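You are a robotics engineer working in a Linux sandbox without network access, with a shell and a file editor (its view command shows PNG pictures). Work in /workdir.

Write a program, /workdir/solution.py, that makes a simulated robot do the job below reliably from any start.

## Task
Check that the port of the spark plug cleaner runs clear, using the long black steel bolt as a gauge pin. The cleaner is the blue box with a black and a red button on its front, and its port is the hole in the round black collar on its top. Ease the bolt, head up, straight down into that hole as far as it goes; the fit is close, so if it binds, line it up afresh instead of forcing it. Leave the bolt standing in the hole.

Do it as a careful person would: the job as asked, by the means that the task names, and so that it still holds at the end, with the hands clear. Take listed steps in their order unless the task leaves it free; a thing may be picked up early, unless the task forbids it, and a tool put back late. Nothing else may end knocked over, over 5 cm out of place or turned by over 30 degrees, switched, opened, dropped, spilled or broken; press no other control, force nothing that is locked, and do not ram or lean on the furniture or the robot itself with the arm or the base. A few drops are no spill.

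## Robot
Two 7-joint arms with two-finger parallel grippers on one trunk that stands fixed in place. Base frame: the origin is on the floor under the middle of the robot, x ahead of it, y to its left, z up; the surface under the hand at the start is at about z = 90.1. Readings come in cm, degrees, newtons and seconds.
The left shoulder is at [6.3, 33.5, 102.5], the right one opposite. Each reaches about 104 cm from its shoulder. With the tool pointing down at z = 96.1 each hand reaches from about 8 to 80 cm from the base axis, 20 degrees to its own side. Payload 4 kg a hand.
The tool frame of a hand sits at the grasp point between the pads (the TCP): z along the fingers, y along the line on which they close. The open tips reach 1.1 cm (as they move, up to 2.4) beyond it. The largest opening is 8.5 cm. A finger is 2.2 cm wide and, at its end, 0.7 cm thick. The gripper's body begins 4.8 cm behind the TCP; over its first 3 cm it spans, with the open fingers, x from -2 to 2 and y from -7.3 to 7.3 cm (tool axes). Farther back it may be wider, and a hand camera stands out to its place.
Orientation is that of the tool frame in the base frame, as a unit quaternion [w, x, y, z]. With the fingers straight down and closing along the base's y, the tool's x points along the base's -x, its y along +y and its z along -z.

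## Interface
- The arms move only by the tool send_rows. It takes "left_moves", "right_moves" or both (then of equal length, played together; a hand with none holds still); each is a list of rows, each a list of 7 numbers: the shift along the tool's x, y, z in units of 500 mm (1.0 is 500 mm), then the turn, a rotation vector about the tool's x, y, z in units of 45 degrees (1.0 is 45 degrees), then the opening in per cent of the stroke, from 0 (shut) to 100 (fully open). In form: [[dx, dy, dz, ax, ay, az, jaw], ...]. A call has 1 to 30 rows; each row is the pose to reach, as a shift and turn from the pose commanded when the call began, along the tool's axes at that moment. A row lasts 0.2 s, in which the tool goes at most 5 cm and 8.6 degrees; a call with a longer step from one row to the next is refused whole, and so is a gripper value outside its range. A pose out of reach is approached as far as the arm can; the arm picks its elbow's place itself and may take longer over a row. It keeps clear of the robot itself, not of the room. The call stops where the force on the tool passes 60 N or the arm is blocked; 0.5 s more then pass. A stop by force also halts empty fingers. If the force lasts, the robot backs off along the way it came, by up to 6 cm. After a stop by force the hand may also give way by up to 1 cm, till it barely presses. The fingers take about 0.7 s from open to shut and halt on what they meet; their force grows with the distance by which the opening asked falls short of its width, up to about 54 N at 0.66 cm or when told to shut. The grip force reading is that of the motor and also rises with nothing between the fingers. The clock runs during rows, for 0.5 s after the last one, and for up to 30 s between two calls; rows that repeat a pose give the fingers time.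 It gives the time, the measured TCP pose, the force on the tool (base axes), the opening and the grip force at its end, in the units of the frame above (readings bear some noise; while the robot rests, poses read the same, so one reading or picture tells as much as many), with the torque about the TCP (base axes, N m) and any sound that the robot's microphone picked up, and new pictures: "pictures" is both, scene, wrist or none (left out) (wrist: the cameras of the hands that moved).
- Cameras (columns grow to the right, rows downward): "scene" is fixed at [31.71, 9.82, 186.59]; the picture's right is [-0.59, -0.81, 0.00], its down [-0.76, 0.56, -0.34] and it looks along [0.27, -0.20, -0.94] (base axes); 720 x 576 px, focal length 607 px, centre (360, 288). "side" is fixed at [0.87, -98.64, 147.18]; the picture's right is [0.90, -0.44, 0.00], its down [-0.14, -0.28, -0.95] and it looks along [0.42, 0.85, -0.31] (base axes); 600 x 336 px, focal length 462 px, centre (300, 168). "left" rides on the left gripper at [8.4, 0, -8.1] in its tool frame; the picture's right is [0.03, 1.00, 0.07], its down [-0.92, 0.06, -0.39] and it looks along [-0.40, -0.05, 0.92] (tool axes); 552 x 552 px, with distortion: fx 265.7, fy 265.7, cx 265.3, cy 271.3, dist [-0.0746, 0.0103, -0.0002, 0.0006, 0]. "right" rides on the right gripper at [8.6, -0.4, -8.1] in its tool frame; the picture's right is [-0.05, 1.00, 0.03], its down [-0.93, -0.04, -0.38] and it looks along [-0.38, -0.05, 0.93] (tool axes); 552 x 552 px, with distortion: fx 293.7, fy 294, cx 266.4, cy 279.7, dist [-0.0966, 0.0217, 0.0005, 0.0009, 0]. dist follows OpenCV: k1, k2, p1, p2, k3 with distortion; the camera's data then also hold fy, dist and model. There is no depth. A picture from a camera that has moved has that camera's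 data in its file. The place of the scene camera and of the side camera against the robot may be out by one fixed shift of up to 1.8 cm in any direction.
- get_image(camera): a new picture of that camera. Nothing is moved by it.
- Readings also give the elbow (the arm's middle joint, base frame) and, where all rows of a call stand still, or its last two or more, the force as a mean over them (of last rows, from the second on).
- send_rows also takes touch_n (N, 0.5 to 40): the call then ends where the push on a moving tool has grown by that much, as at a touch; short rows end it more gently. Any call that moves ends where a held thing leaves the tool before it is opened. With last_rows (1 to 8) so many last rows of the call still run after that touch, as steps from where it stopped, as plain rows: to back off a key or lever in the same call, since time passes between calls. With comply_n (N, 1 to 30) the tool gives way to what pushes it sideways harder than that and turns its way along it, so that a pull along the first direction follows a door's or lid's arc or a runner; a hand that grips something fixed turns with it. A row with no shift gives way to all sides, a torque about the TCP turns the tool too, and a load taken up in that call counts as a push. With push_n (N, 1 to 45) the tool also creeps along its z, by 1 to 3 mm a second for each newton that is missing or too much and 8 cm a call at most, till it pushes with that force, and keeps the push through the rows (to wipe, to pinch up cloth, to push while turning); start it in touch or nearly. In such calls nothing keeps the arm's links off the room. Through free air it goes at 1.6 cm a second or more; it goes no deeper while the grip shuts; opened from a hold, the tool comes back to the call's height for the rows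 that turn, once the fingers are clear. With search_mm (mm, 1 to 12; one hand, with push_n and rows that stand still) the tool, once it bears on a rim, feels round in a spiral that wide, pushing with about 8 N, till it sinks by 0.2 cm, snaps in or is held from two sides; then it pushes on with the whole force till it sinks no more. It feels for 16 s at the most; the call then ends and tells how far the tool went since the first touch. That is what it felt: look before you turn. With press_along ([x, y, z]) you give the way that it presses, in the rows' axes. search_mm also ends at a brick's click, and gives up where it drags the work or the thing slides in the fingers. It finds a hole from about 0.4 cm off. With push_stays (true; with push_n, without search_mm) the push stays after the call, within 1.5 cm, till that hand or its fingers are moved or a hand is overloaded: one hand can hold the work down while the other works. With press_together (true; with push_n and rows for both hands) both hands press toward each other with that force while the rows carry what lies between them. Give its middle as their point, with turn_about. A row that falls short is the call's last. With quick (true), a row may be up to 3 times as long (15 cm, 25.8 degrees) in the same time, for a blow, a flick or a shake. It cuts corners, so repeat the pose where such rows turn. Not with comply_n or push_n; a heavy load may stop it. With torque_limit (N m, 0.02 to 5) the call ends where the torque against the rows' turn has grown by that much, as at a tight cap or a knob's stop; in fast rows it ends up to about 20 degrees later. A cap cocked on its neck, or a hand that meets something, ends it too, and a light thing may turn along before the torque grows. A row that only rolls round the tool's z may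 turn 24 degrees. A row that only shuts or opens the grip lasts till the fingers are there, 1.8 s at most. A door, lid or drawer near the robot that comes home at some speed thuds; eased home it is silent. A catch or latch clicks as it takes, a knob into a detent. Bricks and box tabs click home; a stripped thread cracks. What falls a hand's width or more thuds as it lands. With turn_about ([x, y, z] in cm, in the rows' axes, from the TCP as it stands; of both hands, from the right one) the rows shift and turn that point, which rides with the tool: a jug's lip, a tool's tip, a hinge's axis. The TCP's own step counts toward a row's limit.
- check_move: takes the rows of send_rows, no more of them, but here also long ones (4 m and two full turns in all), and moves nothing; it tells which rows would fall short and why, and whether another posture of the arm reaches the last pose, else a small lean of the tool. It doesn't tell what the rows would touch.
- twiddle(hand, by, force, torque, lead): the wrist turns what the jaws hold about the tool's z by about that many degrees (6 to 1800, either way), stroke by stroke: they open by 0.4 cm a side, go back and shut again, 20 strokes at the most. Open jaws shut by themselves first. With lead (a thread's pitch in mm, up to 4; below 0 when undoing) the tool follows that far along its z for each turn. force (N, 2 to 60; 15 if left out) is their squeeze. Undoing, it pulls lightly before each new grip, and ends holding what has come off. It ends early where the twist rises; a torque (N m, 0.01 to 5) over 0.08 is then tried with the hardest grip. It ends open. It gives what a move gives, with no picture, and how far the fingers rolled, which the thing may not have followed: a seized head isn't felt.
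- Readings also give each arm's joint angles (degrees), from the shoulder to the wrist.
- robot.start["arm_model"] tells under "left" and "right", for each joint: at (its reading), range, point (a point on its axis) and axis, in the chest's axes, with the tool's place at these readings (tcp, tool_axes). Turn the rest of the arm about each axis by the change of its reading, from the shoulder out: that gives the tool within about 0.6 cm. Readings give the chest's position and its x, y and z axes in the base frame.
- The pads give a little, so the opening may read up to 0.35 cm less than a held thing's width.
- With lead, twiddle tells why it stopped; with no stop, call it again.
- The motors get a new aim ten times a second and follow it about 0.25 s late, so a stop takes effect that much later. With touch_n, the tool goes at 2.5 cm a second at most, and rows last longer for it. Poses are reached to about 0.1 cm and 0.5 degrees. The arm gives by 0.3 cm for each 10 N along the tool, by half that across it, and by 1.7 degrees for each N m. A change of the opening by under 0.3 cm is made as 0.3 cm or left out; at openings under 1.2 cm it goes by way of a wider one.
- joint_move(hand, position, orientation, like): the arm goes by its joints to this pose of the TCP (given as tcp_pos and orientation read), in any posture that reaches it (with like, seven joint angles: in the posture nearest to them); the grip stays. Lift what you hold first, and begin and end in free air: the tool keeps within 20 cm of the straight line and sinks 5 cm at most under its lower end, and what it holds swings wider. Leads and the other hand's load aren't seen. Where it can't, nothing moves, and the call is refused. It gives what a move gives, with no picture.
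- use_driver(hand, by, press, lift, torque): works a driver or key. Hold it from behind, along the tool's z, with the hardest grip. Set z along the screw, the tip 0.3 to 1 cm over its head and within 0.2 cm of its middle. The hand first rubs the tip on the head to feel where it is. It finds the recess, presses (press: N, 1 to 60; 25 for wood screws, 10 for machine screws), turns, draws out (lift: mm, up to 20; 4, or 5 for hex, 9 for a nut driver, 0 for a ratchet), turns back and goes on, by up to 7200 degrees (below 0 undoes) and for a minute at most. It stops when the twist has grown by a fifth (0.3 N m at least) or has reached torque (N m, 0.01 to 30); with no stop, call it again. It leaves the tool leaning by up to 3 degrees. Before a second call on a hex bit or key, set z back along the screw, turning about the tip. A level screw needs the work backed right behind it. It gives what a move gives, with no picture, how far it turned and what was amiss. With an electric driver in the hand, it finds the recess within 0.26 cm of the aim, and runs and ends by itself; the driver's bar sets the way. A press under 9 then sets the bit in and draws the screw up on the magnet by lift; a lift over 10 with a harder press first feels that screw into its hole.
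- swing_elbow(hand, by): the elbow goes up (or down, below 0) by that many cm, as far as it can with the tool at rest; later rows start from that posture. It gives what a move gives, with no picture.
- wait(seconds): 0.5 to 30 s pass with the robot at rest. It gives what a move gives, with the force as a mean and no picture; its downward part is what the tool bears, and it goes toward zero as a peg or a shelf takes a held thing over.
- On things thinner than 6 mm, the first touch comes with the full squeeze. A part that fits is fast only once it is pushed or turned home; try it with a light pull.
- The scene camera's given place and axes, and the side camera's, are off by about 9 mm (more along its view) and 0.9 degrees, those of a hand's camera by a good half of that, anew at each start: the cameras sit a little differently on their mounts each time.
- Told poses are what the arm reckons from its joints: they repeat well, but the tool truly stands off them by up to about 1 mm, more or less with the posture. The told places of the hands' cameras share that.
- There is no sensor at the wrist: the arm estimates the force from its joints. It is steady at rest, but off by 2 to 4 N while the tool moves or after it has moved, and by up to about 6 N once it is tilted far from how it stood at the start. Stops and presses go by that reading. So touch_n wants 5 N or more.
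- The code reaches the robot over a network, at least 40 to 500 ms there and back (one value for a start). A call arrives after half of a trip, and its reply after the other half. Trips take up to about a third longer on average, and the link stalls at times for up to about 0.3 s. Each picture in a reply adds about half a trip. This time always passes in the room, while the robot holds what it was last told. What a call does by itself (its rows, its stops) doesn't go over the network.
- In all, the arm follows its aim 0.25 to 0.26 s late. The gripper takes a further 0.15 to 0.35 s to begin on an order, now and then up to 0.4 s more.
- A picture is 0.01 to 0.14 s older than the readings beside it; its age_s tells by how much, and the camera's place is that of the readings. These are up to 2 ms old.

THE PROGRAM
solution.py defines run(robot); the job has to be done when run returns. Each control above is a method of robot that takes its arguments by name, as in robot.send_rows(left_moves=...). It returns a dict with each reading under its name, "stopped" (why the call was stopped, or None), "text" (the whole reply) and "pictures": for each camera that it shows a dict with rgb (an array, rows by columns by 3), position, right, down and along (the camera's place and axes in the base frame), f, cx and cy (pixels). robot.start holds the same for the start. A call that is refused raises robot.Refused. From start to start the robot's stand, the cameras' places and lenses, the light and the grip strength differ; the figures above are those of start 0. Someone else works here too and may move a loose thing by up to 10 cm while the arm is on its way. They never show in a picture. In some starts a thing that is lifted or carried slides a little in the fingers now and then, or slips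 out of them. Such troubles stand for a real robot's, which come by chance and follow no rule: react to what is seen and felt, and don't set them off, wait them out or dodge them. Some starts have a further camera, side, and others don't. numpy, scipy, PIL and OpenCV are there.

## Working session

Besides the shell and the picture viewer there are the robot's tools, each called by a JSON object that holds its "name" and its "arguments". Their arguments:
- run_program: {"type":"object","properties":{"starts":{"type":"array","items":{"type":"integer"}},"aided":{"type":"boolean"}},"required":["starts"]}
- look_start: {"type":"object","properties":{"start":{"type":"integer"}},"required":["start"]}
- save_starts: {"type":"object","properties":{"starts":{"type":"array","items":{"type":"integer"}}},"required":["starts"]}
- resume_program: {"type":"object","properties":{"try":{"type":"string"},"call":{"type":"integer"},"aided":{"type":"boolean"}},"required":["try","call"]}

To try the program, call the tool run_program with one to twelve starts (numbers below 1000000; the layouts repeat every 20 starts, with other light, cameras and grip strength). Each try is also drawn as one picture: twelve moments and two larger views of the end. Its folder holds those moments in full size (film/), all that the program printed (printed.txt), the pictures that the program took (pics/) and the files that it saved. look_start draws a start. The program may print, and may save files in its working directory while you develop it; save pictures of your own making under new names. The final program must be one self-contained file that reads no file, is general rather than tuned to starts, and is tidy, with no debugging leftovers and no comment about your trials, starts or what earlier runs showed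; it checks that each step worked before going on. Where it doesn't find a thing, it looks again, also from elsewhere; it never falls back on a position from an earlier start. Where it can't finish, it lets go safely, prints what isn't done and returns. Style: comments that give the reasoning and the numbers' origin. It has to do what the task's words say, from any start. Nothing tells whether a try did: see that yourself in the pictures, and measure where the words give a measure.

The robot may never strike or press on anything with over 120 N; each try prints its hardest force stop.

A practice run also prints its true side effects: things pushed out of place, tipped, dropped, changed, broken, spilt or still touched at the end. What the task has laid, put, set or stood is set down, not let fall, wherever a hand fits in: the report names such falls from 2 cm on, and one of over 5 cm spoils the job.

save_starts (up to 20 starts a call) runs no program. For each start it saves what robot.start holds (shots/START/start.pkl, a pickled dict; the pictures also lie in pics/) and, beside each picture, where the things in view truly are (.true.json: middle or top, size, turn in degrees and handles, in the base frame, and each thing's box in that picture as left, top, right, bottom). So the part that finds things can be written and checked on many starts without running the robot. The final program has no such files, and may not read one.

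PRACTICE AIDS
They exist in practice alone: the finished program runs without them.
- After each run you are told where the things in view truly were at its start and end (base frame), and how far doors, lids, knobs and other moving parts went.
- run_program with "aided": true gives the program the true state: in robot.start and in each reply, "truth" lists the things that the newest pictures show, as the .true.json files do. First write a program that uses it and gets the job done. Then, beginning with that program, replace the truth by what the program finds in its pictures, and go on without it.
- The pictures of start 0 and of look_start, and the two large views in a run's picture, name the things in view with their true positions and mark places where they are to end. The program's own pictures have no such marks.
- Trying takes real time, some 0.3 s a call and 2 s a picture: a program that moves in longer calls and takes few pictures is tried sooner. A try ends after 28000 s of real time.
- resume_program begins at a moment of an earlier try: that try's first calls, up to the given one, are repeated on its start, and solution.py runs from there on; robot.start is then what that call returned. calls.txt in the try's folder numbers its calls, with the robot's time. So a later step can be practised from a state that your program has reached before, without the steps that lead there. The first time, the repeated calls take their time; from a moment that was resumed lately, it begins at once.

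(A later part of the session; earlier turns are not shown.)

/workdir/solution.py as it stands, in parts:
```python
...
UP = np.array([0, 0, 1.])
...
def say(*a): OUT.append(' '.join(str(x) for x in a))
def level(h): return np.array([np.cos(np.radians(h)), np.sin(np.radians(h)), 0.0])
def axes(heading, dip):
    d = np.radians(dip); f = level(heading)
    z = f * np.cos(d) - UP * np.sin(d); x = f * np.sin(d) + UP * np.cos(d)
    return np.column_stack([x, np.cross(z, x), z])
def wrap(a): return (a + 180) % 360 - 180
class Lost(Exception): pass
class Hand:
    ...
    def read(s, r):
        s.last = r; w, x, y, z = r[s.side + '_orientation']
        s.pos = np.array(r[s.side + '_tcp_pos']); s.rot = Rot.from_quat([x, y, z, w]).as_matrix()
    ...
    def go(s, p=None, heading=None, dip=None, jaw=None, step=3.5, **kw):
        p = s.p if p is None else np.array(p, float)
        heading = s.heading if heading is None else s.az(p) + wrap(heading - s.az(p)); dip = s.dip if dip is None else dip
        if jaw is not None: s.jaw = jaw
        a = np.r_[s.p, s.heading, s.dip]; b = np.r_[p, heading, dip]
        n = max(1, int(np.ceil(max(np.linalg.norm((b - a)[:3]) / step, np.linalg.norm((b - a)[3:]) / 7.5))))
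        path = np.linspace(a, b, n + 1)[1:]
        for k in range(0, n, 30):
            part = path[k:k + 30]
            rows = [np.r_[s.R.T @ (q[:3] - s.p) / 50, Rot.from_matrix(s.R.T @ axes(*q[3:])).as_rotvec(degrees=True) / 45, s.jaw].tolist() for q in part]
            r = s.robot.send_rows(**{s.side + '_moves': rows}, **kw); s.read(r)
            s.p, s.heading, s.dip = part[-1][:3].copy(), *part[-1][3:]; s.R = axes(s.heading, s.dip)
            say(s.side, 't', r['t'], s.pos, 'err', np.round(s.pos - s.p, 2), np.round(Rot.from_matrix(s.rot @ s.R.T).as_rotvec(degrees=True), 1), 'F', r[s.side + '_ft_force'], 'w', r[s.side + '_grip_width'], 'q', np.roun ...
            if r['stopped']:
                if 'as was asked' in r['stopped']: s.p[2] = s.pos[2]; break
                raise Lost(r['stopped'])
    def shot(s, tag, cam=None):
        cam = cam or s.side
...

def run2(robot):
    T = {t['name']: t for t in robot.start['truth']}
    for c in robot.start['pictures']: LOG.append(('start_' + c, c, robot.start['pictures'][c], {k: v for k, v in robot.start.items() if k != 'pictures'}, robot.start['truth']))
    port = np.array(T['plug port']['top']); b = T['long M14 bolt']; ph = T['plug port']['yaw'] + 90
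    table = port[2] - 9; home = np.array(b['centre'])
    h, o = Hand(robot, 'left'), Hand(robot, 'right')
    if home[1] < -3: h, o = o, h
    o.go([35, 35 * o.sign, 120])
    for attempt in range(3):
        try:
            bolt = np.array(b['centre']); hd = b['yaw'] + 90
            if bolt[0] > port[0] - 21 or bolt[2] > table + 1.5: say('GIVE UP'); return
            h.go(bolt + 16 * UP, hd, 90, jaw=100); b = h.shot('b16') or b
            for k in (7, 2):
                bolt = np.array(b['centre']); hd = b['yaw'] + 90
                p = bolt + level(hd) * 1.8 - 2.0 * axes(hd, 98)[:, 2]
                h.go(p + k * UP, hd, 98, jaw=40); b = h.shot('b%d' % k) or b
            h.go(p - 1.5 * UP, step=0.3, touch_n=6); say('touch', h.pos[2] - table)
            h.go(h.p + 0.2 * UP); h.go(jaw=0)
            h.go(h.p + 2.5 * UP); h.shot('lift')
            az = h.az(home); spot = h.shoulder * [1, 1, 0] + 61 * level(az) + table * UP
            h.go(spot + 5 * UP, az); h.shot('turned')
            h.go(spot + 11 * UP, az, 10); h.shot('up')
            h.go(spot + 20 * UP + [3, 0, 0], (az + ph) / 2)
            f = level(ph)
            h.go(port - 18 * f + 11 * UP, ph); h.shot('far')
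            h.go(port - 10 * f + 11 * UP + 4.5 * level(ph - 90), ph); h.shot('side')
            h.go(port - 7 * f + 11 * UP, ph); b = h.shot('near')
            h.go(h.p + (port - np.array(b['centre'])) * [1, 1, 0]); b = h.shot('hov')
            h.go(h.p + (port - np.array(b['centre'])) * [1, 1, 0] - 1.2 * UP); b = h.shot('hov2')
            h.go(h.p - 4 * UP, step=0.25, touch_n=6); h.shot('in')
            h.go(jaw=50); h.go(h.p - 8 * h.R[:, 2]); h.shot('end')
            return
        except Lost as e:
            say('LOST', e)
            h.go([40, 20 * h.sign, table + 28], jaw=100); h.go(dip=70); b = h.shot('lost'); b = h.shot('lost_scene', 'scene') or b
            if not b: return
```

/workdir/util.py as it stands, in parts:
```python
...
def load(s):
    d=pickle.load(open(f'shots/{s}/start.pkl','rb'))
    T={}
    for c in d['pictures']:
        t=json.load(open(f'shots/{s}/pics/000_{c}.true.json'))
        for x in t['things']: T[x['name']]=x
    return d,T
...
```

```bash
cd /workdir && python3 - <<'E'
s=open('solution.py').read()
s=s[:s.index('def run2')]
s=s.replace("""                raise Lost(r['stopped'])
""","""                s.sync(); raise Lost(r['stopped'])
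            if np.linalg.norm(s.pos - s.p) > 1: s.sync(); raise Lost('short')
    def sync(s):
        s.p, s.R = s.pos.copy(), s.rot.copy()
        hd = np.degrees(np.arctan2(s.R[0, 1], -s.R[1, 1])); s.heading = s.az(s.p) + wrap(hd - s.az(s.p))
        s.dip = np.degrees(np.arctan2(-s.R[2, 2], s.R[2, 0]))
    def park(s):
        x, y, z, w = Rot.from_matrix(axes(0, 90)).as_quat()
        r = s.robot.joint_move(hand=s.side, position=[42, 40. * s.sign, 122], orientation=[w, x, y, z], like=[-10, 10, 0, 68, 0, 102, 10]); s.read(r); s.sync()
        say('park', r['t'], s.pos, s.heading, s.dip, r[s.side + '_joint angles'], r['stopped'])
""")
s+='''
def run2(robot):
    T = {t['name']: t for t in robot.start['truth']}
    for c in robot.start['pictures']: LOG.append(('start_' + c, c, robot.start['pictures'][c], {k: v for k, v in robot.start.items() if k != 'pictures'}, robot.start['truth']))
    port = np.array(T['plug port']['top']); b = T['long M14 bolt']; ph = T['plug port']['yaw'] + 90
    table = port[2] - 9; home = np.array(b['centre'])
    h, o = Hand(robot, 'left'), Hand(robot, 'right')
    if home[1] < -3: h, o = o, h
    o.park(); h.park(); h.shot('park'); o.shot('opark'); h.shot('scene', 'scene')
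    def held(tag):
        b = h.shot(tag)
        if h.last[h.side + '_grip_width'] < 1.3: raise Lost('width')
        return b
    for attempt in range(3):
        try:
            bolt = np.array(b['centre']); hd = b['yaw'] + 90
            if bolt[0] > port[0] - 21 or bolt[2] > table + 1.5: say('GIVE UP'); return
            h.go(bolt + 16 * UP, hd, 90, jaw=100); b = h.shot('b16') or b
            for k in (7, 2, 2):
                bolt = np.array(b['centre']); hd = b['yaw'] + 90
                p = bolt + level(hd) * 1.4 - 1.9 * axes(hd, 94)[:, 2]
                h.go(p + k * UP, hd, 94, jaw=40); b = h.shot('b%d' % k) or b
                if k == 2 and np.linalg.norm(bolt - b['centre']) < .3: break
            h.go(p - 1.5 * UP, step=0.3, touch_n=6); say('touch', h.pos[2] - table)
            h.go(h.p + 0.2 * UP); h.go(jaw=13); say('grip', h.last[h.side + '_gripper_force'])
            if h.last[h.side + '_grip_width'] < 1.3: raise Lost('width')
            h.go(h.p + 2.5 * UP); held('lift')
            az = h.az(home); spot = h.shoulder * [1, 1, 0] + 61 * level(az) + table * UP
            h.go(spot + 5 * UP, az); held('turned')
            h.go(spot + 10 * UP, az, 6); held('up')
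            h.go(spot + 5.5 * UP, step=0.3, touch_n=6); held('stood')
            h.go(jaw=21); h.go(h.p + 1.1 * level(az) + 0.8 * UP, step=0.4); h.shot('loose'); h.go(jaw=13); held('regrip')
            h.go(spot + 20 * UP + [3, 0, 0], (az + ph) / 2)
            f = level(ph)
            h.go(port - 18 * f + 11 * UP, ph); held('far')
            h.go(port - 6 * f + 11 * UP, ph); b = held('near')
            h.go(h.p + (port - np.array(b['centre'])) * [1, 1, 0]); b = held('hov')
            h.go(h.p + (port - np.array(b['centre'])) * [1, 1, 0] - 1.2 * UP); b = held('hov2')
            h.go(h.p - 4 * UP, step=0.25, touch_n=6); h.shot('in')
            h.go(jaw=50); h.go(h.p - 8 * h.R[:, 2]); h.shot('end')
            return
        except Lost as e:
            say('LOST', e)
            if h.p[0] > port[0] - 20: h.go([port[0] - 22, h.p[1], h.p[2]])
            h.go([45, 20 * h.sign, table + 28], h.az(h.p), 70, jaw=100); b = h.shot('lost'); b = h.shot('lost_scene', 'scene') or b
            if not b: return
'''
open('solution.py','w').write(s)
E
```

```text
(no output)
```

{"name": "run_program", "arguments": {"starts": [32,104,113,115,106], "aided": true}}

```text
start 32: the program ran to its end; ended at 74 s after 41 calls; force stops 0; side effects: none; picture: runs/007_start32/film.png
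truly, at the start (base frame, cm): long M14 bolt middle [44.6, 3.8, 90.3], turned -84.0 degrees; plug port top [81.2, 9.7, 98.4], turned -84.0 degrees; bearing packer feed lever middle [72.4, 29.7, 121.4], turned to -0.0 degrees (shut 0.0, open 70.0); 68 mm wheel bearing middle [60.1, 29.5, 90.4], turned -39.0 degrees; tail lamp bulb middle [60.9, -3.5, 91.8], turned -118.0 degrees; 68 mm wheel bearing middle [57.4, 41.4, 90.4], turned -23.0 degrees; spark plug middle [63.9, 22.8, 90.3], turned -84.0 degrees; spark plug middle [65.1, 19.5, 90.3], turned -84.0 degrees; spark plug middle [65.1, 15.8, 90.3], turned -76.0 degrees; spark plug middle [64.2, 11.6, 90.3], turned -60.0 degrees; radiator cap middle [59.1, -27.6, 90.1], turned -108.0 degrees; 68 mm wheel bearing middle [49.6, 51.8, 90.4], turned -98.0 degrees; bearing packer quill middle [75.3, 36.3, 106.7], slid to -0.0 (shut 0.0, open 7.5); blast button middle [69.8, 13.0, 94.9], slid to -0.0 (shut 0.0, open 0.4); tail lamp bulb middle [67.1, 0.4, 91.8], turned -49.0 degrees; tail lamp bulb middle [71.2, -13.1, 91.8], turned -31.0 degrees
truly, at the end (base frame, cm): long M14 bolt middle [75.8, 11.4, 99.3], turned -157.0 degrees; plug port top [81.2, 9.7, 98.4], turned -84.0 degrees; spark lead's boot middle [75.5, 2.2, 99.2], turned 6.0 degrees; spark button middle [70.5, 6.6, 94.9], slid to -0.0 (shut 0.0, open 0.4); blast button middle [69.8, 13.0, 94.9], slid to -0.0 (shut 0.0, open 0.4); plug shield middle [84.9, 10.1, 119.1], turned to 90.0 degrees (shut 0.0, open 100.0); spark lead middle [85.8, 1.8, 101.5]; tail lamp bulb middle [67.1, 0.4, 91.8], turned -49.0 degrees; spark plug middle [64.2, 11.6, 90.3], turned -60.0 degrees; spark plug middle [65.1, 15.8, 90.3], turned -76.0 degrees; spark plug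 middle [65.1, 19.5, 90.3], turned -84.0 degrees; bearing packer feed lever middle [72.4, 29.7, 121.4], turned to -0.0 degrees (shut 0.0, open 70.0); tail lamp bulb middle [60.9, -3.5, 91.8], turned -118.0 degrees; spark plug middle [63.9, 22.8, 90.3], turned -84.0 degrees; bearing packer quill middle [75.3, 36.3, 106.7], slid to -0.0 (shut 0.0, open 7.5); tail lamp bulb middle [71.2, -13.1, 91.8], turned -31.0 degrees
truly, parts that move: bearing packer feed lever turns from 0 (shut) to 70 (open) degrees: -0 at the start, -0 to -0 on the way, -0 at the end; bearing packer quill slides from 0 (shut) to 75 (open) mm: -0 at the start, -0 to -0 on the way, -0 at the end; blast button slides from 0 (shut) to 4 (open) mm: -0 at the start, -0 to -0 on the way, -0 at the end; vent button slides from 0 (shut) to 4 (open) mm: -0 at the start, -0 to -0 on the way, -0 at the end; heater dial turns from 0 (shut) to 120 (open) degrees: 0 at the start, 0 to 0 on the way, 0 at the end; spark button slides from 0 (shut) to 4 (open) mm: -0 at the start, -0 to -0 on the way, -0 at the end; bulb test button slides from 0 (shut) to 4 (open) mm: -0 at the start, -0 to -0 on the way, -0 at the end; plug shield turns from 0 (shut) to 100 (open) degrees: 90 at the start, 90 to 90 on the way, 90 at the end

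start 104: the program ran to its end; ended at 63 s after 41 calls; force stops 0; side effects: none; picture: runs/007_start104/film.png
truly, at the start (base frame, cm): long M14 bolt middle [51.9, -2.8, 90.5], turned -85.0 degrees; plug port top [88.5, 2.5, 98.6], turned -85.0 degrees; 68 mm wheel bearing middle [61.4, 21.7, 90.6], turned -16.0 degrees; 68 mm wheel bearing middle [56.4, 35.1, 90.6], turned -12.0 degrees; tail lamp bulb middle [66.8, -8.4, 92.0], turned -60.0 degrees; tail lamp bulb middle [68.8, -13.6, 92.0], turned -31.0 degrees; spark plug middle [71.8, 12.4, 90.5], turned -86.0 degrees; spark plug middle [71.6, 16.0, 90.5], turned -99.0 degrees; spark plug middle [71.6, 9.0, 90.5], turned -80.0 degrees
truly, at the end (base frame, cm): 
truly, parts that move: bearing packer feed lever turns from 0 (shut) to 70 (open) degrees: -0 at the start, -0 to -0 on the way, -0 at the end; heater dial turns from 0 (shut) to 120 (open) degrees: 0 at the start, 0 to 0 on the way, 0 at the end; spark button slides from 0 (shut) to 4 (open) mm: -0 at the start, -0 to -0 on the way, -0 at the end; blast button slides from 0 (shut) to 4 (open) mm: -0 at the start, -0 to -0 on the way, -0 at the end; bulb test button slides from 0 (shut) to 4 (open) mm: -0 at the start, -0 to -0 on the way, -0 at the end; plug shield turns from 0 (shut) to 100 (open) degrees: 97.2 at the start, 97.2 to 97.2 on the way, 97.2 at the end; bearing packer quill slides from 0 (shut) to 75 (open) mm: -0 at the start, -0 to -0 on the way, -0 at the end

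start 113: the program ran to its end; ended at 78 s after 42 calls; force stops 0; side effects: none; picture: runs/007_start113/film.png
truly, at the start (base frame, cm): long M14 bolt middle [50.1, -2.9, 90.0], turned -94.0 degrees; plug port top [87.1, -3.3, 98.1], turned -94.0 degrees; tail lamp bulb middle [64.0, -18.8, 91.5], turned -92.0 degrees; tail lamp bulb middle [66.8, -9.7, 91.5], turned -125.0 degrees; radiator cap middle [68.1, -39.0, 89.8], turned -104.0 degrees; tool battery middle [60.9, -50.6, 92.3], turned -61.0 degrees; tail lamp bulb middle [73.5, -17.2, 91.5], turned -86.0 degrees; 68 mm wheel bearing middle [69.3, 20.6, 90.1], turned -71.0 degrees
truly, at the end (base frame, cm): long M14 bolt middle [53.4, -4.2, 94.1], turned 155.0 degrees; plug port top [87.1, -3.3, 98.1], turned -94.0 degrees; 68 mm wheel bearing middle [69.3, 20.6, 90.1], turned -71.0 degrees; tool battery middle [60.9, -50.6, 92.3], turned -61.0 degrees; bearing packer feed lever middle [82.0, 17.9, 121.2], turned to -0.0 degrees (shut 0.0, open 70.0); spark plug middle [73.0, 13.0, 90.0], turned -89.0 degrees; spark plug middle [72.4, 9.3, 90.0], turned -86.0 degrees; 68 mm wheel bearing middle [71.4, 32.2, 90.1], turned -121.0 degrees; spark plug middle [71.9, 5.6, 90.0], turned -95.0 degrees; spark plug middle [70.3, 2.1, 90.0], turned -95.0 degrees; 68 mm wheel bearing middle [62.9, 45.0, 90.1], turned -119.0 degrees; radiator cap middle [68.1, -39.0, 89.8], turned -104.0 degrees; shop sponge middle [39.8, 52.9, 90.9]; bearing packer quill middle [85.9, 23.8, 106.4], slid to -0.0 (shut 0.0, open 7.5); blast button middle [76.5, 1.9, 94.6], slid to -0.0 (shut 0.0, open 0.4); tail lamp bulb middle [64.0, -18.8, 91.5], turned -92.0 degrees
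truly, parts that move: spark button slides from 0 (shut) to 4 (open) mm: -0 at the start, -0 to -0 on the way, -0 at the end; blast button slides from 0 (shut) to 4 (open) mm: -0 at the start, -0 to -0 on the way, -0 at the end; bearing packer feed lever turns from 0 (shut) to 70 (open) degrees: -0 at the start, -0 to -0 on the way, -0 at the end; bulb test button slides from 0 (shut) to 4 (open) mm: -0 at the start, -0 to -0 on the way, -0 at the end; bearing packer quill slides from 0 (shut) to 75 (open) mm: -0 at the start, -0 to -0 on the way, -0 at the end

start 115: the program ran to its end; ended at 53 s after 43 calls; force stops 0; side effects: none; picture: runs/007_start115/film.png
truly, at the start (base frame, cm): long M14 bolt middle [50.8, -3.1, 91.4], turned -85.0 degrees; plug port top [87.5, 1.9, 99.5], turned -85.0 degrees; 68 mm wheel bearing middle [59.2, 22.5, 91.5], turned -68.0 degrees; tail lamp bulb middle [68.2, -9.6, 92.9], turned -139.0 degrees; 68 mm wheel bearing middle [57.3, 39.1, 91.5], turned -33.0 degrees; shop sponge middle [32.3, 50.6, 92.2]
truly, at the end (base frame, cm): long M14 bolt middle [87.5, 1.9, 104.4], turned -89.0 degrees; plug port top [87.5, 1.9, 99.5], turned -85.0 degrees; spark lead's boot middle [81.6, -5.5, 100.3], turned 5.0 degrees; spark button middle [76.7, -1.0, 96.0], slid to -0.0 (shut 0.0, open 0.4); blast button middle [76.2, 5.5, 96.0], slid to -0.0 (shut 0.0, open 0.4); spark lead middle [91.8, -6.2, 102.6]; spark plug middle [71.3, 4.7, 91.4], turned -84.0 degrees; plug shield middle [92.7, 2.3, 120.6], turned to 100.0 degrees (shut 0.0, open 100.0); spark plug middle [71.1, 8.4, 91.4], turned -86.0 degrees; tail lamp bulb middle [68.2, -9.6, 92.9], turned -139.0 degrees; spark plug middle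 [71.7, 11.9, 91.4], turned -100.0 degrees; tail lamp bulb middle [77.7, -15.1, 92.9], turned -48.0 degrees; spark plug middle [71.8, 16.2, 91.4], turned -117.0 degrees; bearing packer feed lever middle [79.2, 22.1, 122.5], turned to -0.0 degrees (shut 0.0, open 70.0); tail lamp bulb middle [77.0, -22.3, 92.9], turned -53.0 degrees; bearing packer quill middle [82.3, 28.5, 107.8], slid to -0.0 (shut 0.0, open 7.5)
truly, parts that move: heater dial turns from 0 (shut) to 120 (open) degrees: 0 at the start, 0 to 0 on the way, 0 at the end; bearing packer feed lever turns from 0 (shut) to 70 (open) degrees: -0 at the start, -0 to -0 on the way, -0 at the end; bearing packer quill slides from 0 (shut) to 75 (open) mm: -0 at the start, -0 to -0 on the way, -0 at the end; spark button slides from 0 (shut) to 4 (open) mm: -0 at the start, -0 to -0 on the way, -0 at the end; blast button slides from 0 (shut) to 4 (open) mm: -0 at the start, -0 to -0 on the way, -0 at the end; plug shield turns from 0 (shut) to 100 (open) degrees: 100 at the start, 100 to 100 on the way, 100 at the end

start 106: the program ran to its end; ended at 53 s after 41 calls; force stops 0; side effects: none; picture: runs/007_start106/film.png
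truly, at the start (base frame, cm): long M14 bolt middle [50.7, -3.2, 90.8], turned -91.0 degrees; plug port top [87.7, -2.0, 98.9], turned -91.0 degrees; radiator cap middle [61.0, -35.7, 90.6], turned -46.0 degrees; tail lamp bulb middle [66.7, -15.3, 92.3], turned -140.0 degrees; 68 mm wheel bearing middle [59.7, 22.4, 90.9], turned -33.0 degrees; tail lamp bulb middle [72.3, -24.2, 92.3], turned -142.0 degrees; tool battery middle [61.9, -47.9, 93.1], turned -129.0 degrees; 68 mm wheel bearing middle [62.2, 32.3, 90.9], turned -97.0 degrees; spark plug middle [71.6, 13.6, 90.8], turned -92.0 degrees; spark plug middle [71.2, 2.7, 90.8], turned -83.0 degrees; spark plug middle [72.2, 9.7, 90.8], turned -92.0 degrees; spark plug middle [72.1, 6.2, 90.8], turned -92.0 degrees
truly, at the end (base frame, cm): long M14 bolt middle [87.4, -2.0, 103.8], turned -91.0 degrees; plug port top [87.7, -2.0, 98.9], turned -91.0 degrees; spark lead's boot middle [81.1, -8.7, 99.7], turned -1.0 degrees; spark button middle [76.7, -3.7, 95.4], slid to -0.0 (shut 0.0, open 0.4); blast button middle [76.9, 2.8, 95.4], slid to -0.0 (shut 0.0, open 0.4); spark lead middle [91.2, -10.4, 102.0]; plug shield middle [92.3, -2.1, 119.9], turned to 95.8 degrees (shut 0.0, open 100.0); tail lamp bulb middle [76.9, -12.6, 92.3], turned -86.0 degrees; spark plug middle [71.2, 2.7, 90.8], turned -83.0 degrees; spark plug middle [72.1, 6.2, 90.8], turned -92.0 degrees; spark plug middle [72.2, 9.7, 90.8], turned -92.0 degrees; tail lamp bulb middle [66.7, -15.3, 92.3], turned -140.0 degrees; spark plug middle [71.6, 13.6, 90.8], turned -92.0 degrees; bearing packer feed lever middle [81.6, 19.0, 121.9], turned to -0.0 degrees (shut 0.0, open 70.0); bearing packer quill middle [85.2, 25.1, 107.2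], slid to -0.0 (shut 0.0, open 7.5); tail lamp bulb middle [72.3, -24.2, 92.3], turned -142.0 degrees
truly, parts that move: heater dial turns from 0 (shut) to 120 (open) degrees: 0 at the start, 0 to 0 on the way, 0 at the end; bearing packer feed lever turns from 0 (shut) to 70 (open) degrees: -0 at the start, -0 to -0 on the way, -0 at the end; spark button slides from 0 (shut) to 4 (open) mm: -0 at the start, -0 to -0 on the way, -0 at the end; blast button slides from 0 (shut) to 4 (open) mm: -0 at the start, -0 to -0 on the way, -0 at the end; plug shield turns from 0 (shut) to 100 (open) degrees: 95.8 at the start, 95.8 to 95.8 on the way, 95.8 at the end; bearing packer quill slides from 0 (shut) to 75 (open) mm: -0 at the start, -0 to -0 on the way, -0 at the end
```

```bash
cd /workdir && cat > brief.py <<'E'
import sys,re
for f in sys.argv[1:]:
    print('==',f); t=w=''
    for l in open(f):
        l=l.rstrip()
        m=re.match(r'(left|right) t ([\d.]+).* w ([\d.]+)',l)
        if m: t,w=m[2],m[3]; continue
        if re.match(r'\s+(park|opark|scene|b16|b7|lost )',l) or l.startswith('park'): continue
        print(t,'w',w,re.sub(r'\s+',' ',l.replace('[2.4, 2.1, 9.9]',''))[:110])
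E
python3 brief.py runs/007_start{32,104,113,115,106}/out.txt; grep ^park runs/007_start106/out.txt
```

```text
== runs/007_start32/out.txt
28.6 w 3.4  b2 [44.6, 3.8, 90.3] -84.0 92 [-1.08 0.11 3.85]
32.6 w 3.36 touch 2.3699999999999903
35.4 w 1.4 grip 16.2
36.5 w 1.4  lift [44.6, 3.9, 92.8] -84.0 92 [-1.27 0. 1.72]
39.5 w 1.4  turned [53.3, -2.9, 92.6] -128.0 92 [-1.18 0.01 1.74]
44.2 w 1.4  up [55.7, -4.9, 97.9] -129.0 180 [-1.2 0.11 1.86]
48.9 w 1.4  stood [55.7, -4.8, 94.3] -129.0 180 [-1.28 -0.03 1.82]
53.0 w 1.8  loose None
55.4 w 1.36  regrip [55.7, -4.8, 94.3] -129.0 180 [-2.22 0.01 0.79]
59.7 w 1.36  far [63.3, 7.9, 106.4] -89.0 174 [-2.87 0.06 0.38]
62.2 w 1.36  near [75.3, 9.2, 106.4] -89.0 174 [-2.89 -0.02 0.42]
64.4 w 1.36  hov [81.1, 9.6, 106.3] -89.0 174 [-3.01 0.01 0.38]
66.3 w 1.36  hov2 [81.3, 9.7, 105.3] -89.0 174 [-2.89 0.06 0.46]
69.0 w 1.36  in [81.3, 9.8, 105.3] -89.0 174 [-2.88 -0. 0.44]
73.1 w 4.28  end [75.8, 11.4, 99.3] -157.0 92 [-9.47 -2.12 3.82]
== runs/007_start104/out.txt
23.8 w 3.4  b2 [51.9, -2.8, 90.5] -85.0 92 [-1.37 0.21 3.81]
26.9 w 3.4 touch 2.3900000000000006
29.4 w 1.4 grip 17.9
30.4 w 1.4  lift [51.8, -2.6, 92.9] -85.0 93 [-1.54 0.02 1.76]
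32.7 w 1.4  turned [52.8, -3.3, 92.8] -128.0 93 [-1.58 0.01 1.96]
36.9 w 1.4  up [55.6, -5.4, 97.8] -132.0 179 [-1.58 0.03 1.98]
40.9 w 1.4  stood [55.5, -5.4, 94.5] -133.0 179 [-1.58 -0.03 1.86]
44.5 w 1.8  loose None
46.5 w 1.35  regrip [55.6, -5.4, 94.5] -133.0 180 [-2.42 -0.05 1.01]
50.7 w 1.35  far [71.5, 1.2, 107.0] -91.0 180 [-2.4 -0.01 0.99]
52.7 w 1.35  near [83.4, 2.3, 107.0] -91.0 180 [-2.39 0.01 0.95]
54.4 w 1.35  hov [88.5, 2.6, 107.0] -91.0 180 [-2.37 -0.04 1.01]
55.8 w 1.35  hov2 [88.5, 2.4, 105.8] -91.0 180 [-2.44 0.04 0.99]
59.5 w 1.35  in [88.5, 2.5, 103.5] -91.0 180 [-2.44 -0.03 1.01]
62.9 w 4.28  end None
== runs/007_start113/out.txt
23.2 w 3.43  b2 [50.1, -2.9, 90.0] -94.0 92 [-1.09 -0.04 4.06]
26.2 w 3.43 touch 2.480000000000004
28.8 w 1.4 grip 17.9
29.8 w 1.4  lift [50.1, -2.9, 92.5] -94.0 92 [-1.25 0.02 1.87]
31.8 w 1.4  turned [52.0, -4.6, 92.2] -130.0 92 [-1.32 -0.01 1.96]
35.5 w 1.13 LOST stopped in row 11 (left hand): the held thing left the tool; the commanded pose is now the measured one
41.4 w 8.5  lost_scene [56.6, -7.2, 90.0] 70.0 93 [15.69 13.29 34.29]
51.9 w 3.35  b2 [56.6, -7.2, 90.0] 70.0 93 [-1.24 0.07 4.01]
55.1 w 3.35 touch 2.490000000000009
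57.5 w 1.33 grip 19.3
58.4 w 1.33  lift [56.6, -7.1, 92.5] 75.0 93 [-1.37 -0.06 1.74]
63.8 w 1.33  turned [52.0, -4.4, 92.3] -125.0 93 [-1.54 -0.01 1.86]
68.1 w 1.33  up [54.4, -6.5, 97.3] 165.0 4 [-1.6 0.09 1.75]
71.9 w 1.29  stood [54.5, -6.6, 94.1] 165.0 4 [-1.57 0.06 1.82]
71.9 w 1.29 LOST width
77.1 w 8.5  lost_scene [53.4, -4.2, 94.1] 155.0 0 [12.8 13.3 29.04]
77.1 w 8.5 GIVE UP
== runs/007_start115/out.txt
21.8 w 3.44  b2 [56.7, -5.3, 91.4] -87.0 92 [4.55 2.8 3.53]
22.9 w 3.44  b2 [56.7, -5.3, 91.4] -87.0 92 [-1.07 0.05 3.86]
25.8 w 3.44 touch 2.3499999999999943
27.8 w 1.4 grip 21.3
28.6 w 1.4  lift [56.7, -5.2, 93.8] -87.0 92 [-1.2 -0.02 1.78]
30.2 w 1.4  turned [55.4, 0.3, 93.8] -55.0 92 [-1.2 -0.07 1.82]
34.0 w 1.4  up [57.8, 1.9, 99.0] -56.0 180 [-1.26 -0. 1.81]
37.7 w 1.4  stood [57.8, 2.0, 95.4] -56.0 180 [-1.21 -0.06 1.8 ]
40.1 w 1.8  loose None
41.3 w 1.36  regrip [57.8, 2.0, 95.4] -56.0 180 [-2.14 -0.08 0.78]
44.0 w 1.36  far [69.9, 0.6, 108.2] -89.0 180 [-2.19 -0.05 0.7 ]
45.5 w 1.36  near [81.9, 1.7, 108.1] -89.0 180 [-2.24 -0.07 0.76]
46.6 w 1.36  hov [87.5, 1.9, 108.2] -89.0 180 [-2.2 -0.03 0.82]
47.5 w 1.36  hov2 [87.5, 1.9, 107.0] -89.0 180 [-2.22 -0.09 0.76]
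50.8 w 1.36  in [87.5, 1.9, 104.4] -89.0 180 [-2.22 -0.06 0.74]
53.3 w 4.28  end [87.5, 1.9, 104.4] -89.0 180 [-2.25 -0.02 8.88]
== runs/007_start106/out.txt
21.3 w 3.44  b2 [50.7, -3.2, 90.8] -91.0 92 [-1.5 0.05 3.98]
24.3 w 3.4 touch 2.339999999999989
26.5 w 1.4 grip 18.5
27.3 w 1.4  lift [50.7, -3.1, 93.3] -91.0 92 [-1.64 -0.02 1.75]
29.0 w 1.4  turned [55.5, -0.1, 93.2] -56.0 92 [-1.71 0.05 1.8 ]
32.7 w 1.4  up [58.3, 1.8, 98.0] -56.0 180 [-1.65 -0.01 1.8 ]
36.2 w 1.4  stood [58.3, 1.9, 94.8] -56.0 180 [-1.64 -0.03 1.76]
39.0 w 1.81  loose [58.4, 1.9, 94.8] -56.0 180 [-2.51 0.08 0.9 ]
40.5 w 1.36  regrip [58.3, 1.9, 94.8] -56.0 180 [-2.55 0.02 0.81]
43.7 w 1.36  far [70.2, -1.8, 107.0] -91.0 175 [-2.86 0.03 0.58]
45.3 w 1.36  near [82.2, -2.0, 107.0] -91.0 175 [-2.9 0.03 0.55]
46.4 w 1.36  hov [87.7, -2.0, 107.0] -91.0 175 [-2.85 0.02 0.61]
47.3 w 1.36  hov2 [87.7, -2.0, 105.8] -91.0 175 [-2.85 0.01 0.59]
50.4 w 1.36  in [87.7, -2.0, 103.9] -91.0 175 [-2.84 0.02 0.56]
53.1 w 4.28  end [87.4, -2.0, 103.8] -91.0 180 [-3.01 0.03 8.26]
park 7.3 [ 41.98  39.99 122.03] -1.7763568394002505e-15 89.885408479171 [-10.6, 8.8, 0.8, 64.7, -0.1, 106.4, 11.3] None
park 14.7 [ 41.96 -40.04 122.04] 0.22929740265859877 90.11482035879718 [-9.1, 8.9, 2.7, 64.6, -0.4, 106.6, 11.8] None
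```

```bash
cd /workdir && cp solution.py aided3.py && cat > vis.py <<'E'
import itertools

import cv2
import numpy as np
from scipy.ndimage import map_coordinates
from scipy.optimize import least_squares
from scipy.spatial.transform import Rotation

UP = np.array([0.0, 0.0, 1.0])
BOLT_LENGTH, SHANK_LENGTH, SHANK_RADIUS, HEAD_RADIUS, HEAD_CHAMFER = 9.9, 9.0, 0.7, 1.21, 0.15
COLLAR_RADIUS, COLLAR_HEIGHT, HOLE_RADIUS = 2.2, 1.8, 0.95


def unit(v):
    return v / np.linalg.norm(v, axis=-1, keepdims=True)


def level(heading):
    """The level unit vector at this heading (degrees from the base's x)."""
    return np.array([np.cos(np.radians(heading)), np.sin(np.radians(heading)), 0.0])


def ring(radius, z, count=24, turn=0.0):
    a = np.radians(turn + np.arange(count) * 360 / count)
    return np.column_stack([radius * np.cos(a), radius * np.sin(a), np.full(count, z)])


def box(xs, ys, zs):
    return np.array(list(itertools.product(xs, ys, zs)), float)


class View:
    """One picture with its camera; `shift` corrects the camera's given place."""

    def __init__(self, picture, shift=0.0):
        self.eye = np.asarray(picture["position"], float) + shift
        self.axes = np.array([picture[k] for k in ("right", "down", "along")], float)
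        self.focal = np.array([picture["f"], picture.get("fy", picture["f"])])
        self.centre = np.array([picture["cx"], picture["cy"]])
        self.dist = np.asarray(picture.get("dist", np.zeros(5)), float)
        rgb = np.asarray(picture["rgb"], np.float32)
        self.grey = rgb.mean(axis=2)
        self.blue = np.maximum(rgb[..., 2] - 0.7 * rgb[..., 0], 0)

    def project(self, points):
        q = (points - self.eye) @ self.axes.T
        depth = np.maximum(q[..., 2], 0.1)
        x, y = np.clip(q[..., 0] / depth, -1.7, 1.7), np.clip(q[..., 1] / depth, -1.7, 1.7)
        k1, k2, p1, p2, k3 = self.dist
        r2 = x * x + y * y
        gain = 1 + r2 * (k1 + r2 * (k2 + r2 * k3))
        return self.centre + self.focal * np.stack(
            [x * gain + 2 * p1 * x * y + p2 * (r2 + 2 * x * x),
             y * gain + 2 * p2 * x * y + p1 * (r2 + 2 * y * y)], axis=-1)

    def shows(self, pixels):
        return np.all((pixels > 2) & (pixels < np.array(self.grey.shape[::-1]) - 3), axis=-1)


def sample(image, pixels):
    return map_coordinates(image, [pixels[..., 1], pixels[..., 0]], order=1, mode="nearest")


def log_shade(image, blur):
    """Differences of this image are brightness ratios, whatever the light."""
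    return np.log(cv2.GaussianBlur(image, (0, 0), blur) + 8)


class Outline:
    """The edge of a dark shape in one view."""

    def __init__(self, view, image, parts, covers=lambda q: []):
        self.view, self.image, self.parts, self.covers = view, image, parts, covers

    def trace(self, q):
        """Lays points along the visible edge for parameters q; returns their outward normals."""
        corners = [self.view.project(part).astype(np.float32) for part in self.parts(q)]
        hulls = [cv2.convexHull(c) for c in corners]
        hulls += [cv2.convexHull(self.view.project(c).astype(np.float32)) for c in self.covers(q)]
        marks, normals, first = [], [], 0
        for k, pixels in enumerate(corners):
            order = cv2.convexHull(pixels, returnPoints=False).ravel()
            for i, j in zip(order, np.roll(order, -1)):
                side = pixels[j] - pixels[i]
                length = np.linalg.norm(side)
                count = int(min(length / 2.5 + 0.7, 16))
                for share in (np.arange(count) + 0.5) / max(count, 1):
                    at = pixels[i] + share * side
                    if self.view.shows(at) and all(cv2.pointPolygonTest(hull, at.tolist(), True) < -2
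                                                   for hull in hulls[:k] + hulls[k + 1:]):
                        marks.append((first + i, first + j, share))
                        normals.append([side[1] / length, -side[0] / length])
            first += len(pixels)
        self.marks = np.reshape(marks, (-1, 3))
        self.normals = np.reshape(normals, (-1, 2))

    def pixels(self, q):
        corners = self.view.project(np.vstack(self.parts(q)))
        ends, share = corners[self.marks[:, :2].astype(int)], self.marks[:, 2:]
        return ends[:, 0] * (1 - share) + ends[:, 1] * share

    def search(self, q, offsets):
        """Tries all combinations of the offsets to q; returns the best one."""
        q = np.array(q, float)
        self.trace(q)
        if not len(self.marks):
            return q
        at = self.pixels(q)
        slopes = np.array([(self.pixels(q + step) - at) / 0.01 for step in 0.01 * np.eye(len(q))])
        tries = np.array(list(itertools.product(*offsets)))
        moved = at + np.tensordot(tries, slopes[:len(offsets)], 1)
        shade = log_shade(self.image, 1.0)
        rise = sample(shade, moved + 2 * self.normals) - sample(shade, moved - 2 * self.normals)
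        q[:len(offsets)] += tries[np.argmax(np.tanh(rise / 0.6).mean(axis=1))]
        return q

    def snap(self, q, reach):
        """Finds for each point the step from dark to light within `reach` pixels."""
        self.trace(q)
        at, steps = self.pixels(q), np.arange(-reach - 0.5, reach + 0.6, 0.25)
        across = at[:, None] + steps[:, None] * self.normals[:, None]
        image = cv2.GaussianBlur(self.image, (0, 0), 0.7)
        outer, inner = (sample(image, across + d * self.normals[:, None]) for d in (1, -1))
        best = np.argmax(outer - inner, axis=1)
        rows = np.arange(len(at))
        self.edges = across[rows, best]
        self.found = (np.abs(steps[best]) <= reach) & ((outer + 8) > 1.1 * (inner + 8))[rows, best]

    def misses(self, q):
        return np.sum((self.pixels(q) - self.edges) * self.normals, axis=1)[self.found]


def fit(outlines, q, expected, spread):
    """Fits parameters q to the edges."""
    def cost(q):
        misses = np.concatenate([outline.misses(q) for outline in outlines]) / 0.5
        return np.r_[np.sign(misses) * np.sqrt(np.log1p(misses ** 2)), (q - expected) / spread]

    for reach in (5, 4, 3, 2, 2):
        for outline in outlines:
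            outline.snap(q, reach)
        q = least_squares(cost, q, x_scale=spread, max_nfev=12).x
    hits = sum(np.sum(np.abs(outline.misses(q)) < 1) for outline in outlines)
    return q, hits / max(sum(len(outline.marks) for outline in outlines), 20)


def bolt_parts(middle, axis, roll, across):
    """The bolt's head and shank; `axis` points to the head."""
    frame = np.array([across, np.cross(axis, across), axis])
    head = np.vstack([ring(HEAD_RADIUS, SHANK_LENGTH, 6, roll),
                      ring(HEAD_RADIUS, BOLT_LENGTH - HEAD_CHAMFER, 6, roll),
                      ring(HEAD_RADIUS - HEAD_CHAMFER, BOLT_LENGTH, 6, roll)])
    shank = np.vstack([ring(SHANK_RADIUS - 0.1, 0, 16), ring(SHANK_RADIUS-.03, 0.15, 16), ring(SHANK_RADIUS, SHANK_LENGTH, 16)])
    return [middle + (part - BOLT_LENGTH / 2 * UP) @ frame for part in (head, shank)]


def span(limit, step):
    return np.linspace(-limit, limit, 2 * round(limit / step) + 1)
E
cat > data.py <<'E'
import glob,pickle,numpy as np,cv2
from scipy.spatial.transform import Rotation as Rot
def logs(pat='runs/00[5-7]*'):
    for d in sorted(glob.glob(pat)):
        yield d.split('/')[1], pickle.load(open(d+'/log.pkl','rb'))
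def pose(r,h):
    w,x,y,z=r[h+'_orientation']; return np.array(r[h+'_tcp_pos']),Rot.from_quat([x,y,z,w]).as_matrix()
def thing(l,name):
    for t in l[4] or []:
        if name in t['name']: return t
def draw(pic,outs,q,c,w,z,gamma=.7):
    c=np.round(c); w=np.array([w,w]) if np.isscalar(w) else np.array(w)
    im=cv2.getRectSubPix(pic['rgb'][:,:,::-1].copy(),tuple(int(a) for a in w),tuple(float(a) for a in c))
    im=cv2.resize((255*(im/255.)**gamma).astype(np.uint8),None,fx=z,fy=z,interpolation=cv2.INTER_CUBIC)
    for o in outs:
        px=o.pixels(q); m=np.abs(np.sum((px-o.edges)*o.normals,1))
        for p,f,mm in zip(px,o.found,m):
            cv2.circle(im,tuple(np.round((p-c+w/2)*z-.5).astype(int).tolist()),1,(0,255,0) if f and mm<1 else (0,0,255),-1)
    return im
E
cat > t1.py <<'E'
from vis import *; from data import *
import time
np.set_printoptions(suppress=True,precision=2,linewidth=150)
ims=[];Q=[]
sizes=set()
for name,L in logs():
    for l in L:
        for t in l[4] or []:
            if 'size' in t and ('bulb' in t['name'] or 'bolt' in t['name'] or 'port' in t['name'] or 'spark plug' in t['name']): sizes.add((t['name'],tuple(t['size'])))
    done=set()
    for l in L:
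        if l[0] in ('b16','park','b0') and l[0] not in done:
            done.add(l[0])
            h=l[1];P,R=pose(l[3],h);v=View(l[2]);w=l[3][h+'_grip_width']/2
            parts=lambda q:[P+(box((-1.1,1.1),(s*w,s*(w+.7)),(-2.5,1.1))-q)@R.T for s in (1,-1)]
            cov=lambda q:[P+(box((-1.4,1.4),(s*(w+.65),s*(w+3)),(-6,.5))-q)@R.T for s in (1,-1)]+[P+(box((-2,2),(s*(w-.1),s*(w+3)),(-6,-2.2))-q)@R.T for s in (1,-1)]
            o=Outline(v,v.grey,parts,cov);t=time.time()
            q=o.search([0,0,0],[span(1.2,.12)]*3)
            q,g=fit([o],q,np.zeros(3),np.full(3,.5)); print(name,l[0],h,q,round(g,2),len(o.marks),round(time.time()-t,2))
            if l[0]=='b16':
                Q.append(q)
                ims.append(draw(l[2],[o],q,v.project(P),(361,121),2.2))
print(np.mean(Q,0),np.std(Q,0)); print(sizes)
cv2.imwrite('pics/a.png',np.vstack([np.hstack(ims[i:i+2]) for i in (0,2,4)]))
E
python3 t1.py
```

```text
005_start25 b0 left [-0.07 -0.08  0.65] 0.59 75 0.1
005_start25 b16 left [-0.1  -0.08  0.69] 0.57 75 0.07
005_start29 b0 left [-0.17  0.45 -0.06] 0.76 67 0.08
005_start29 b16 left [-0.11  0.45 -0.07] 0.73 67 0.07
005_start32 b0 left [-0.32 -0.11 -0.31] 0.49 74 0.07
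005_start32 b16 left [-0.31 -0.11 -0.3 ] 0.58 74 0.07
005_start34 b0 left [-0.21  0.17  0.06] 0.77 70 0.08
005_start34 b16 left [-0.3   0.23 -0.05] 0.73 70 0.06
005_start41 b0 left [ 0.43 -0.37 -0.65] 0.74 70 0.07
005_start41 b16 left [ 0.42 -0.42 -0.65] 0.74 70 0.07
005_start48 b0 left [ 0.37 -0.25 -0.49] 0.61 67 0.08
005_start48 b16 left [ 0.29 -0.22 -0.73] 0.74 66 0.07
006_start103 b16 left [ 0.61  0.29 -1.1 ] 0.77 64 0.07
006_start104 b16 left [ 0.27 -0.04 -0.14] 0.74 73 0.07
006_start106 b16 right [0.14 0.36 0.47] 0.72 71 0.07
006_start107 b16 left [-0.41  0.01  0.28] 0.43 77 0.08
006_start110 b16 left [-0.25 -0.04  1.21] 0.74 74 0.07
006_start111 b16 right [ 0.56  0.2  -0.63] 0.75 68 0.07
006_start113 b16 left [ 0.69  0.16 -0.25] 0.73 73 0.07
006_start115 b16 right [ 0.46  0.39 -0.53] 0.72 74 0.08
006_start25 b16 left [-0.24 -0.17  0.52] 0.68 75 0.07
006_start32 b16 left [-0.28 -0.26 -0.28] 0.55 74 0.09
007_start104 park left [ 0.29 -0.07 -0.07] 0.51 73 0.08
007_start104 b16 left [ 0.29 -0.09 -0.23] 0.7 73 0.07
007_start106 park right [0.12 0.38 0.44] 0.7 71 0.07
007_start106 b16 right [0.12 0.32 0.51] 0.72 71 0.07
007_start113 park left [ 0.68  0.12 -0.26] 0.66 73 0.08
007_start113 b16 left [ 0.7   0.09 -0.19] 0.74 73 0.07
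007_start115 park right [ 0.46  0.41 -0.56] 0.69 74 0.08
007_start115 b16 right [ 0.47  0.38 -0.56] 0.7 74 0.07
007_start32 park left [-0.28 -0.27 -0.26] 0.57 74 0.08
007_start32 b16 left [-0.47 -0.19 -0.44] 0.69 74 0.07
[ 0.12  0.06 -0.12] [0.38 0.24 0.54]
{('tail lamp bulb', (2.6, 2.6, 4.9)), ('long M14 bolt', (2.4, 2.1, 9.9)), ('bulb tester', (15.0, 14.0, 8.4)), ('spark plug', (2.1, 1.8, 8.5)), ('plug port', (1.9, 1.9))}
```

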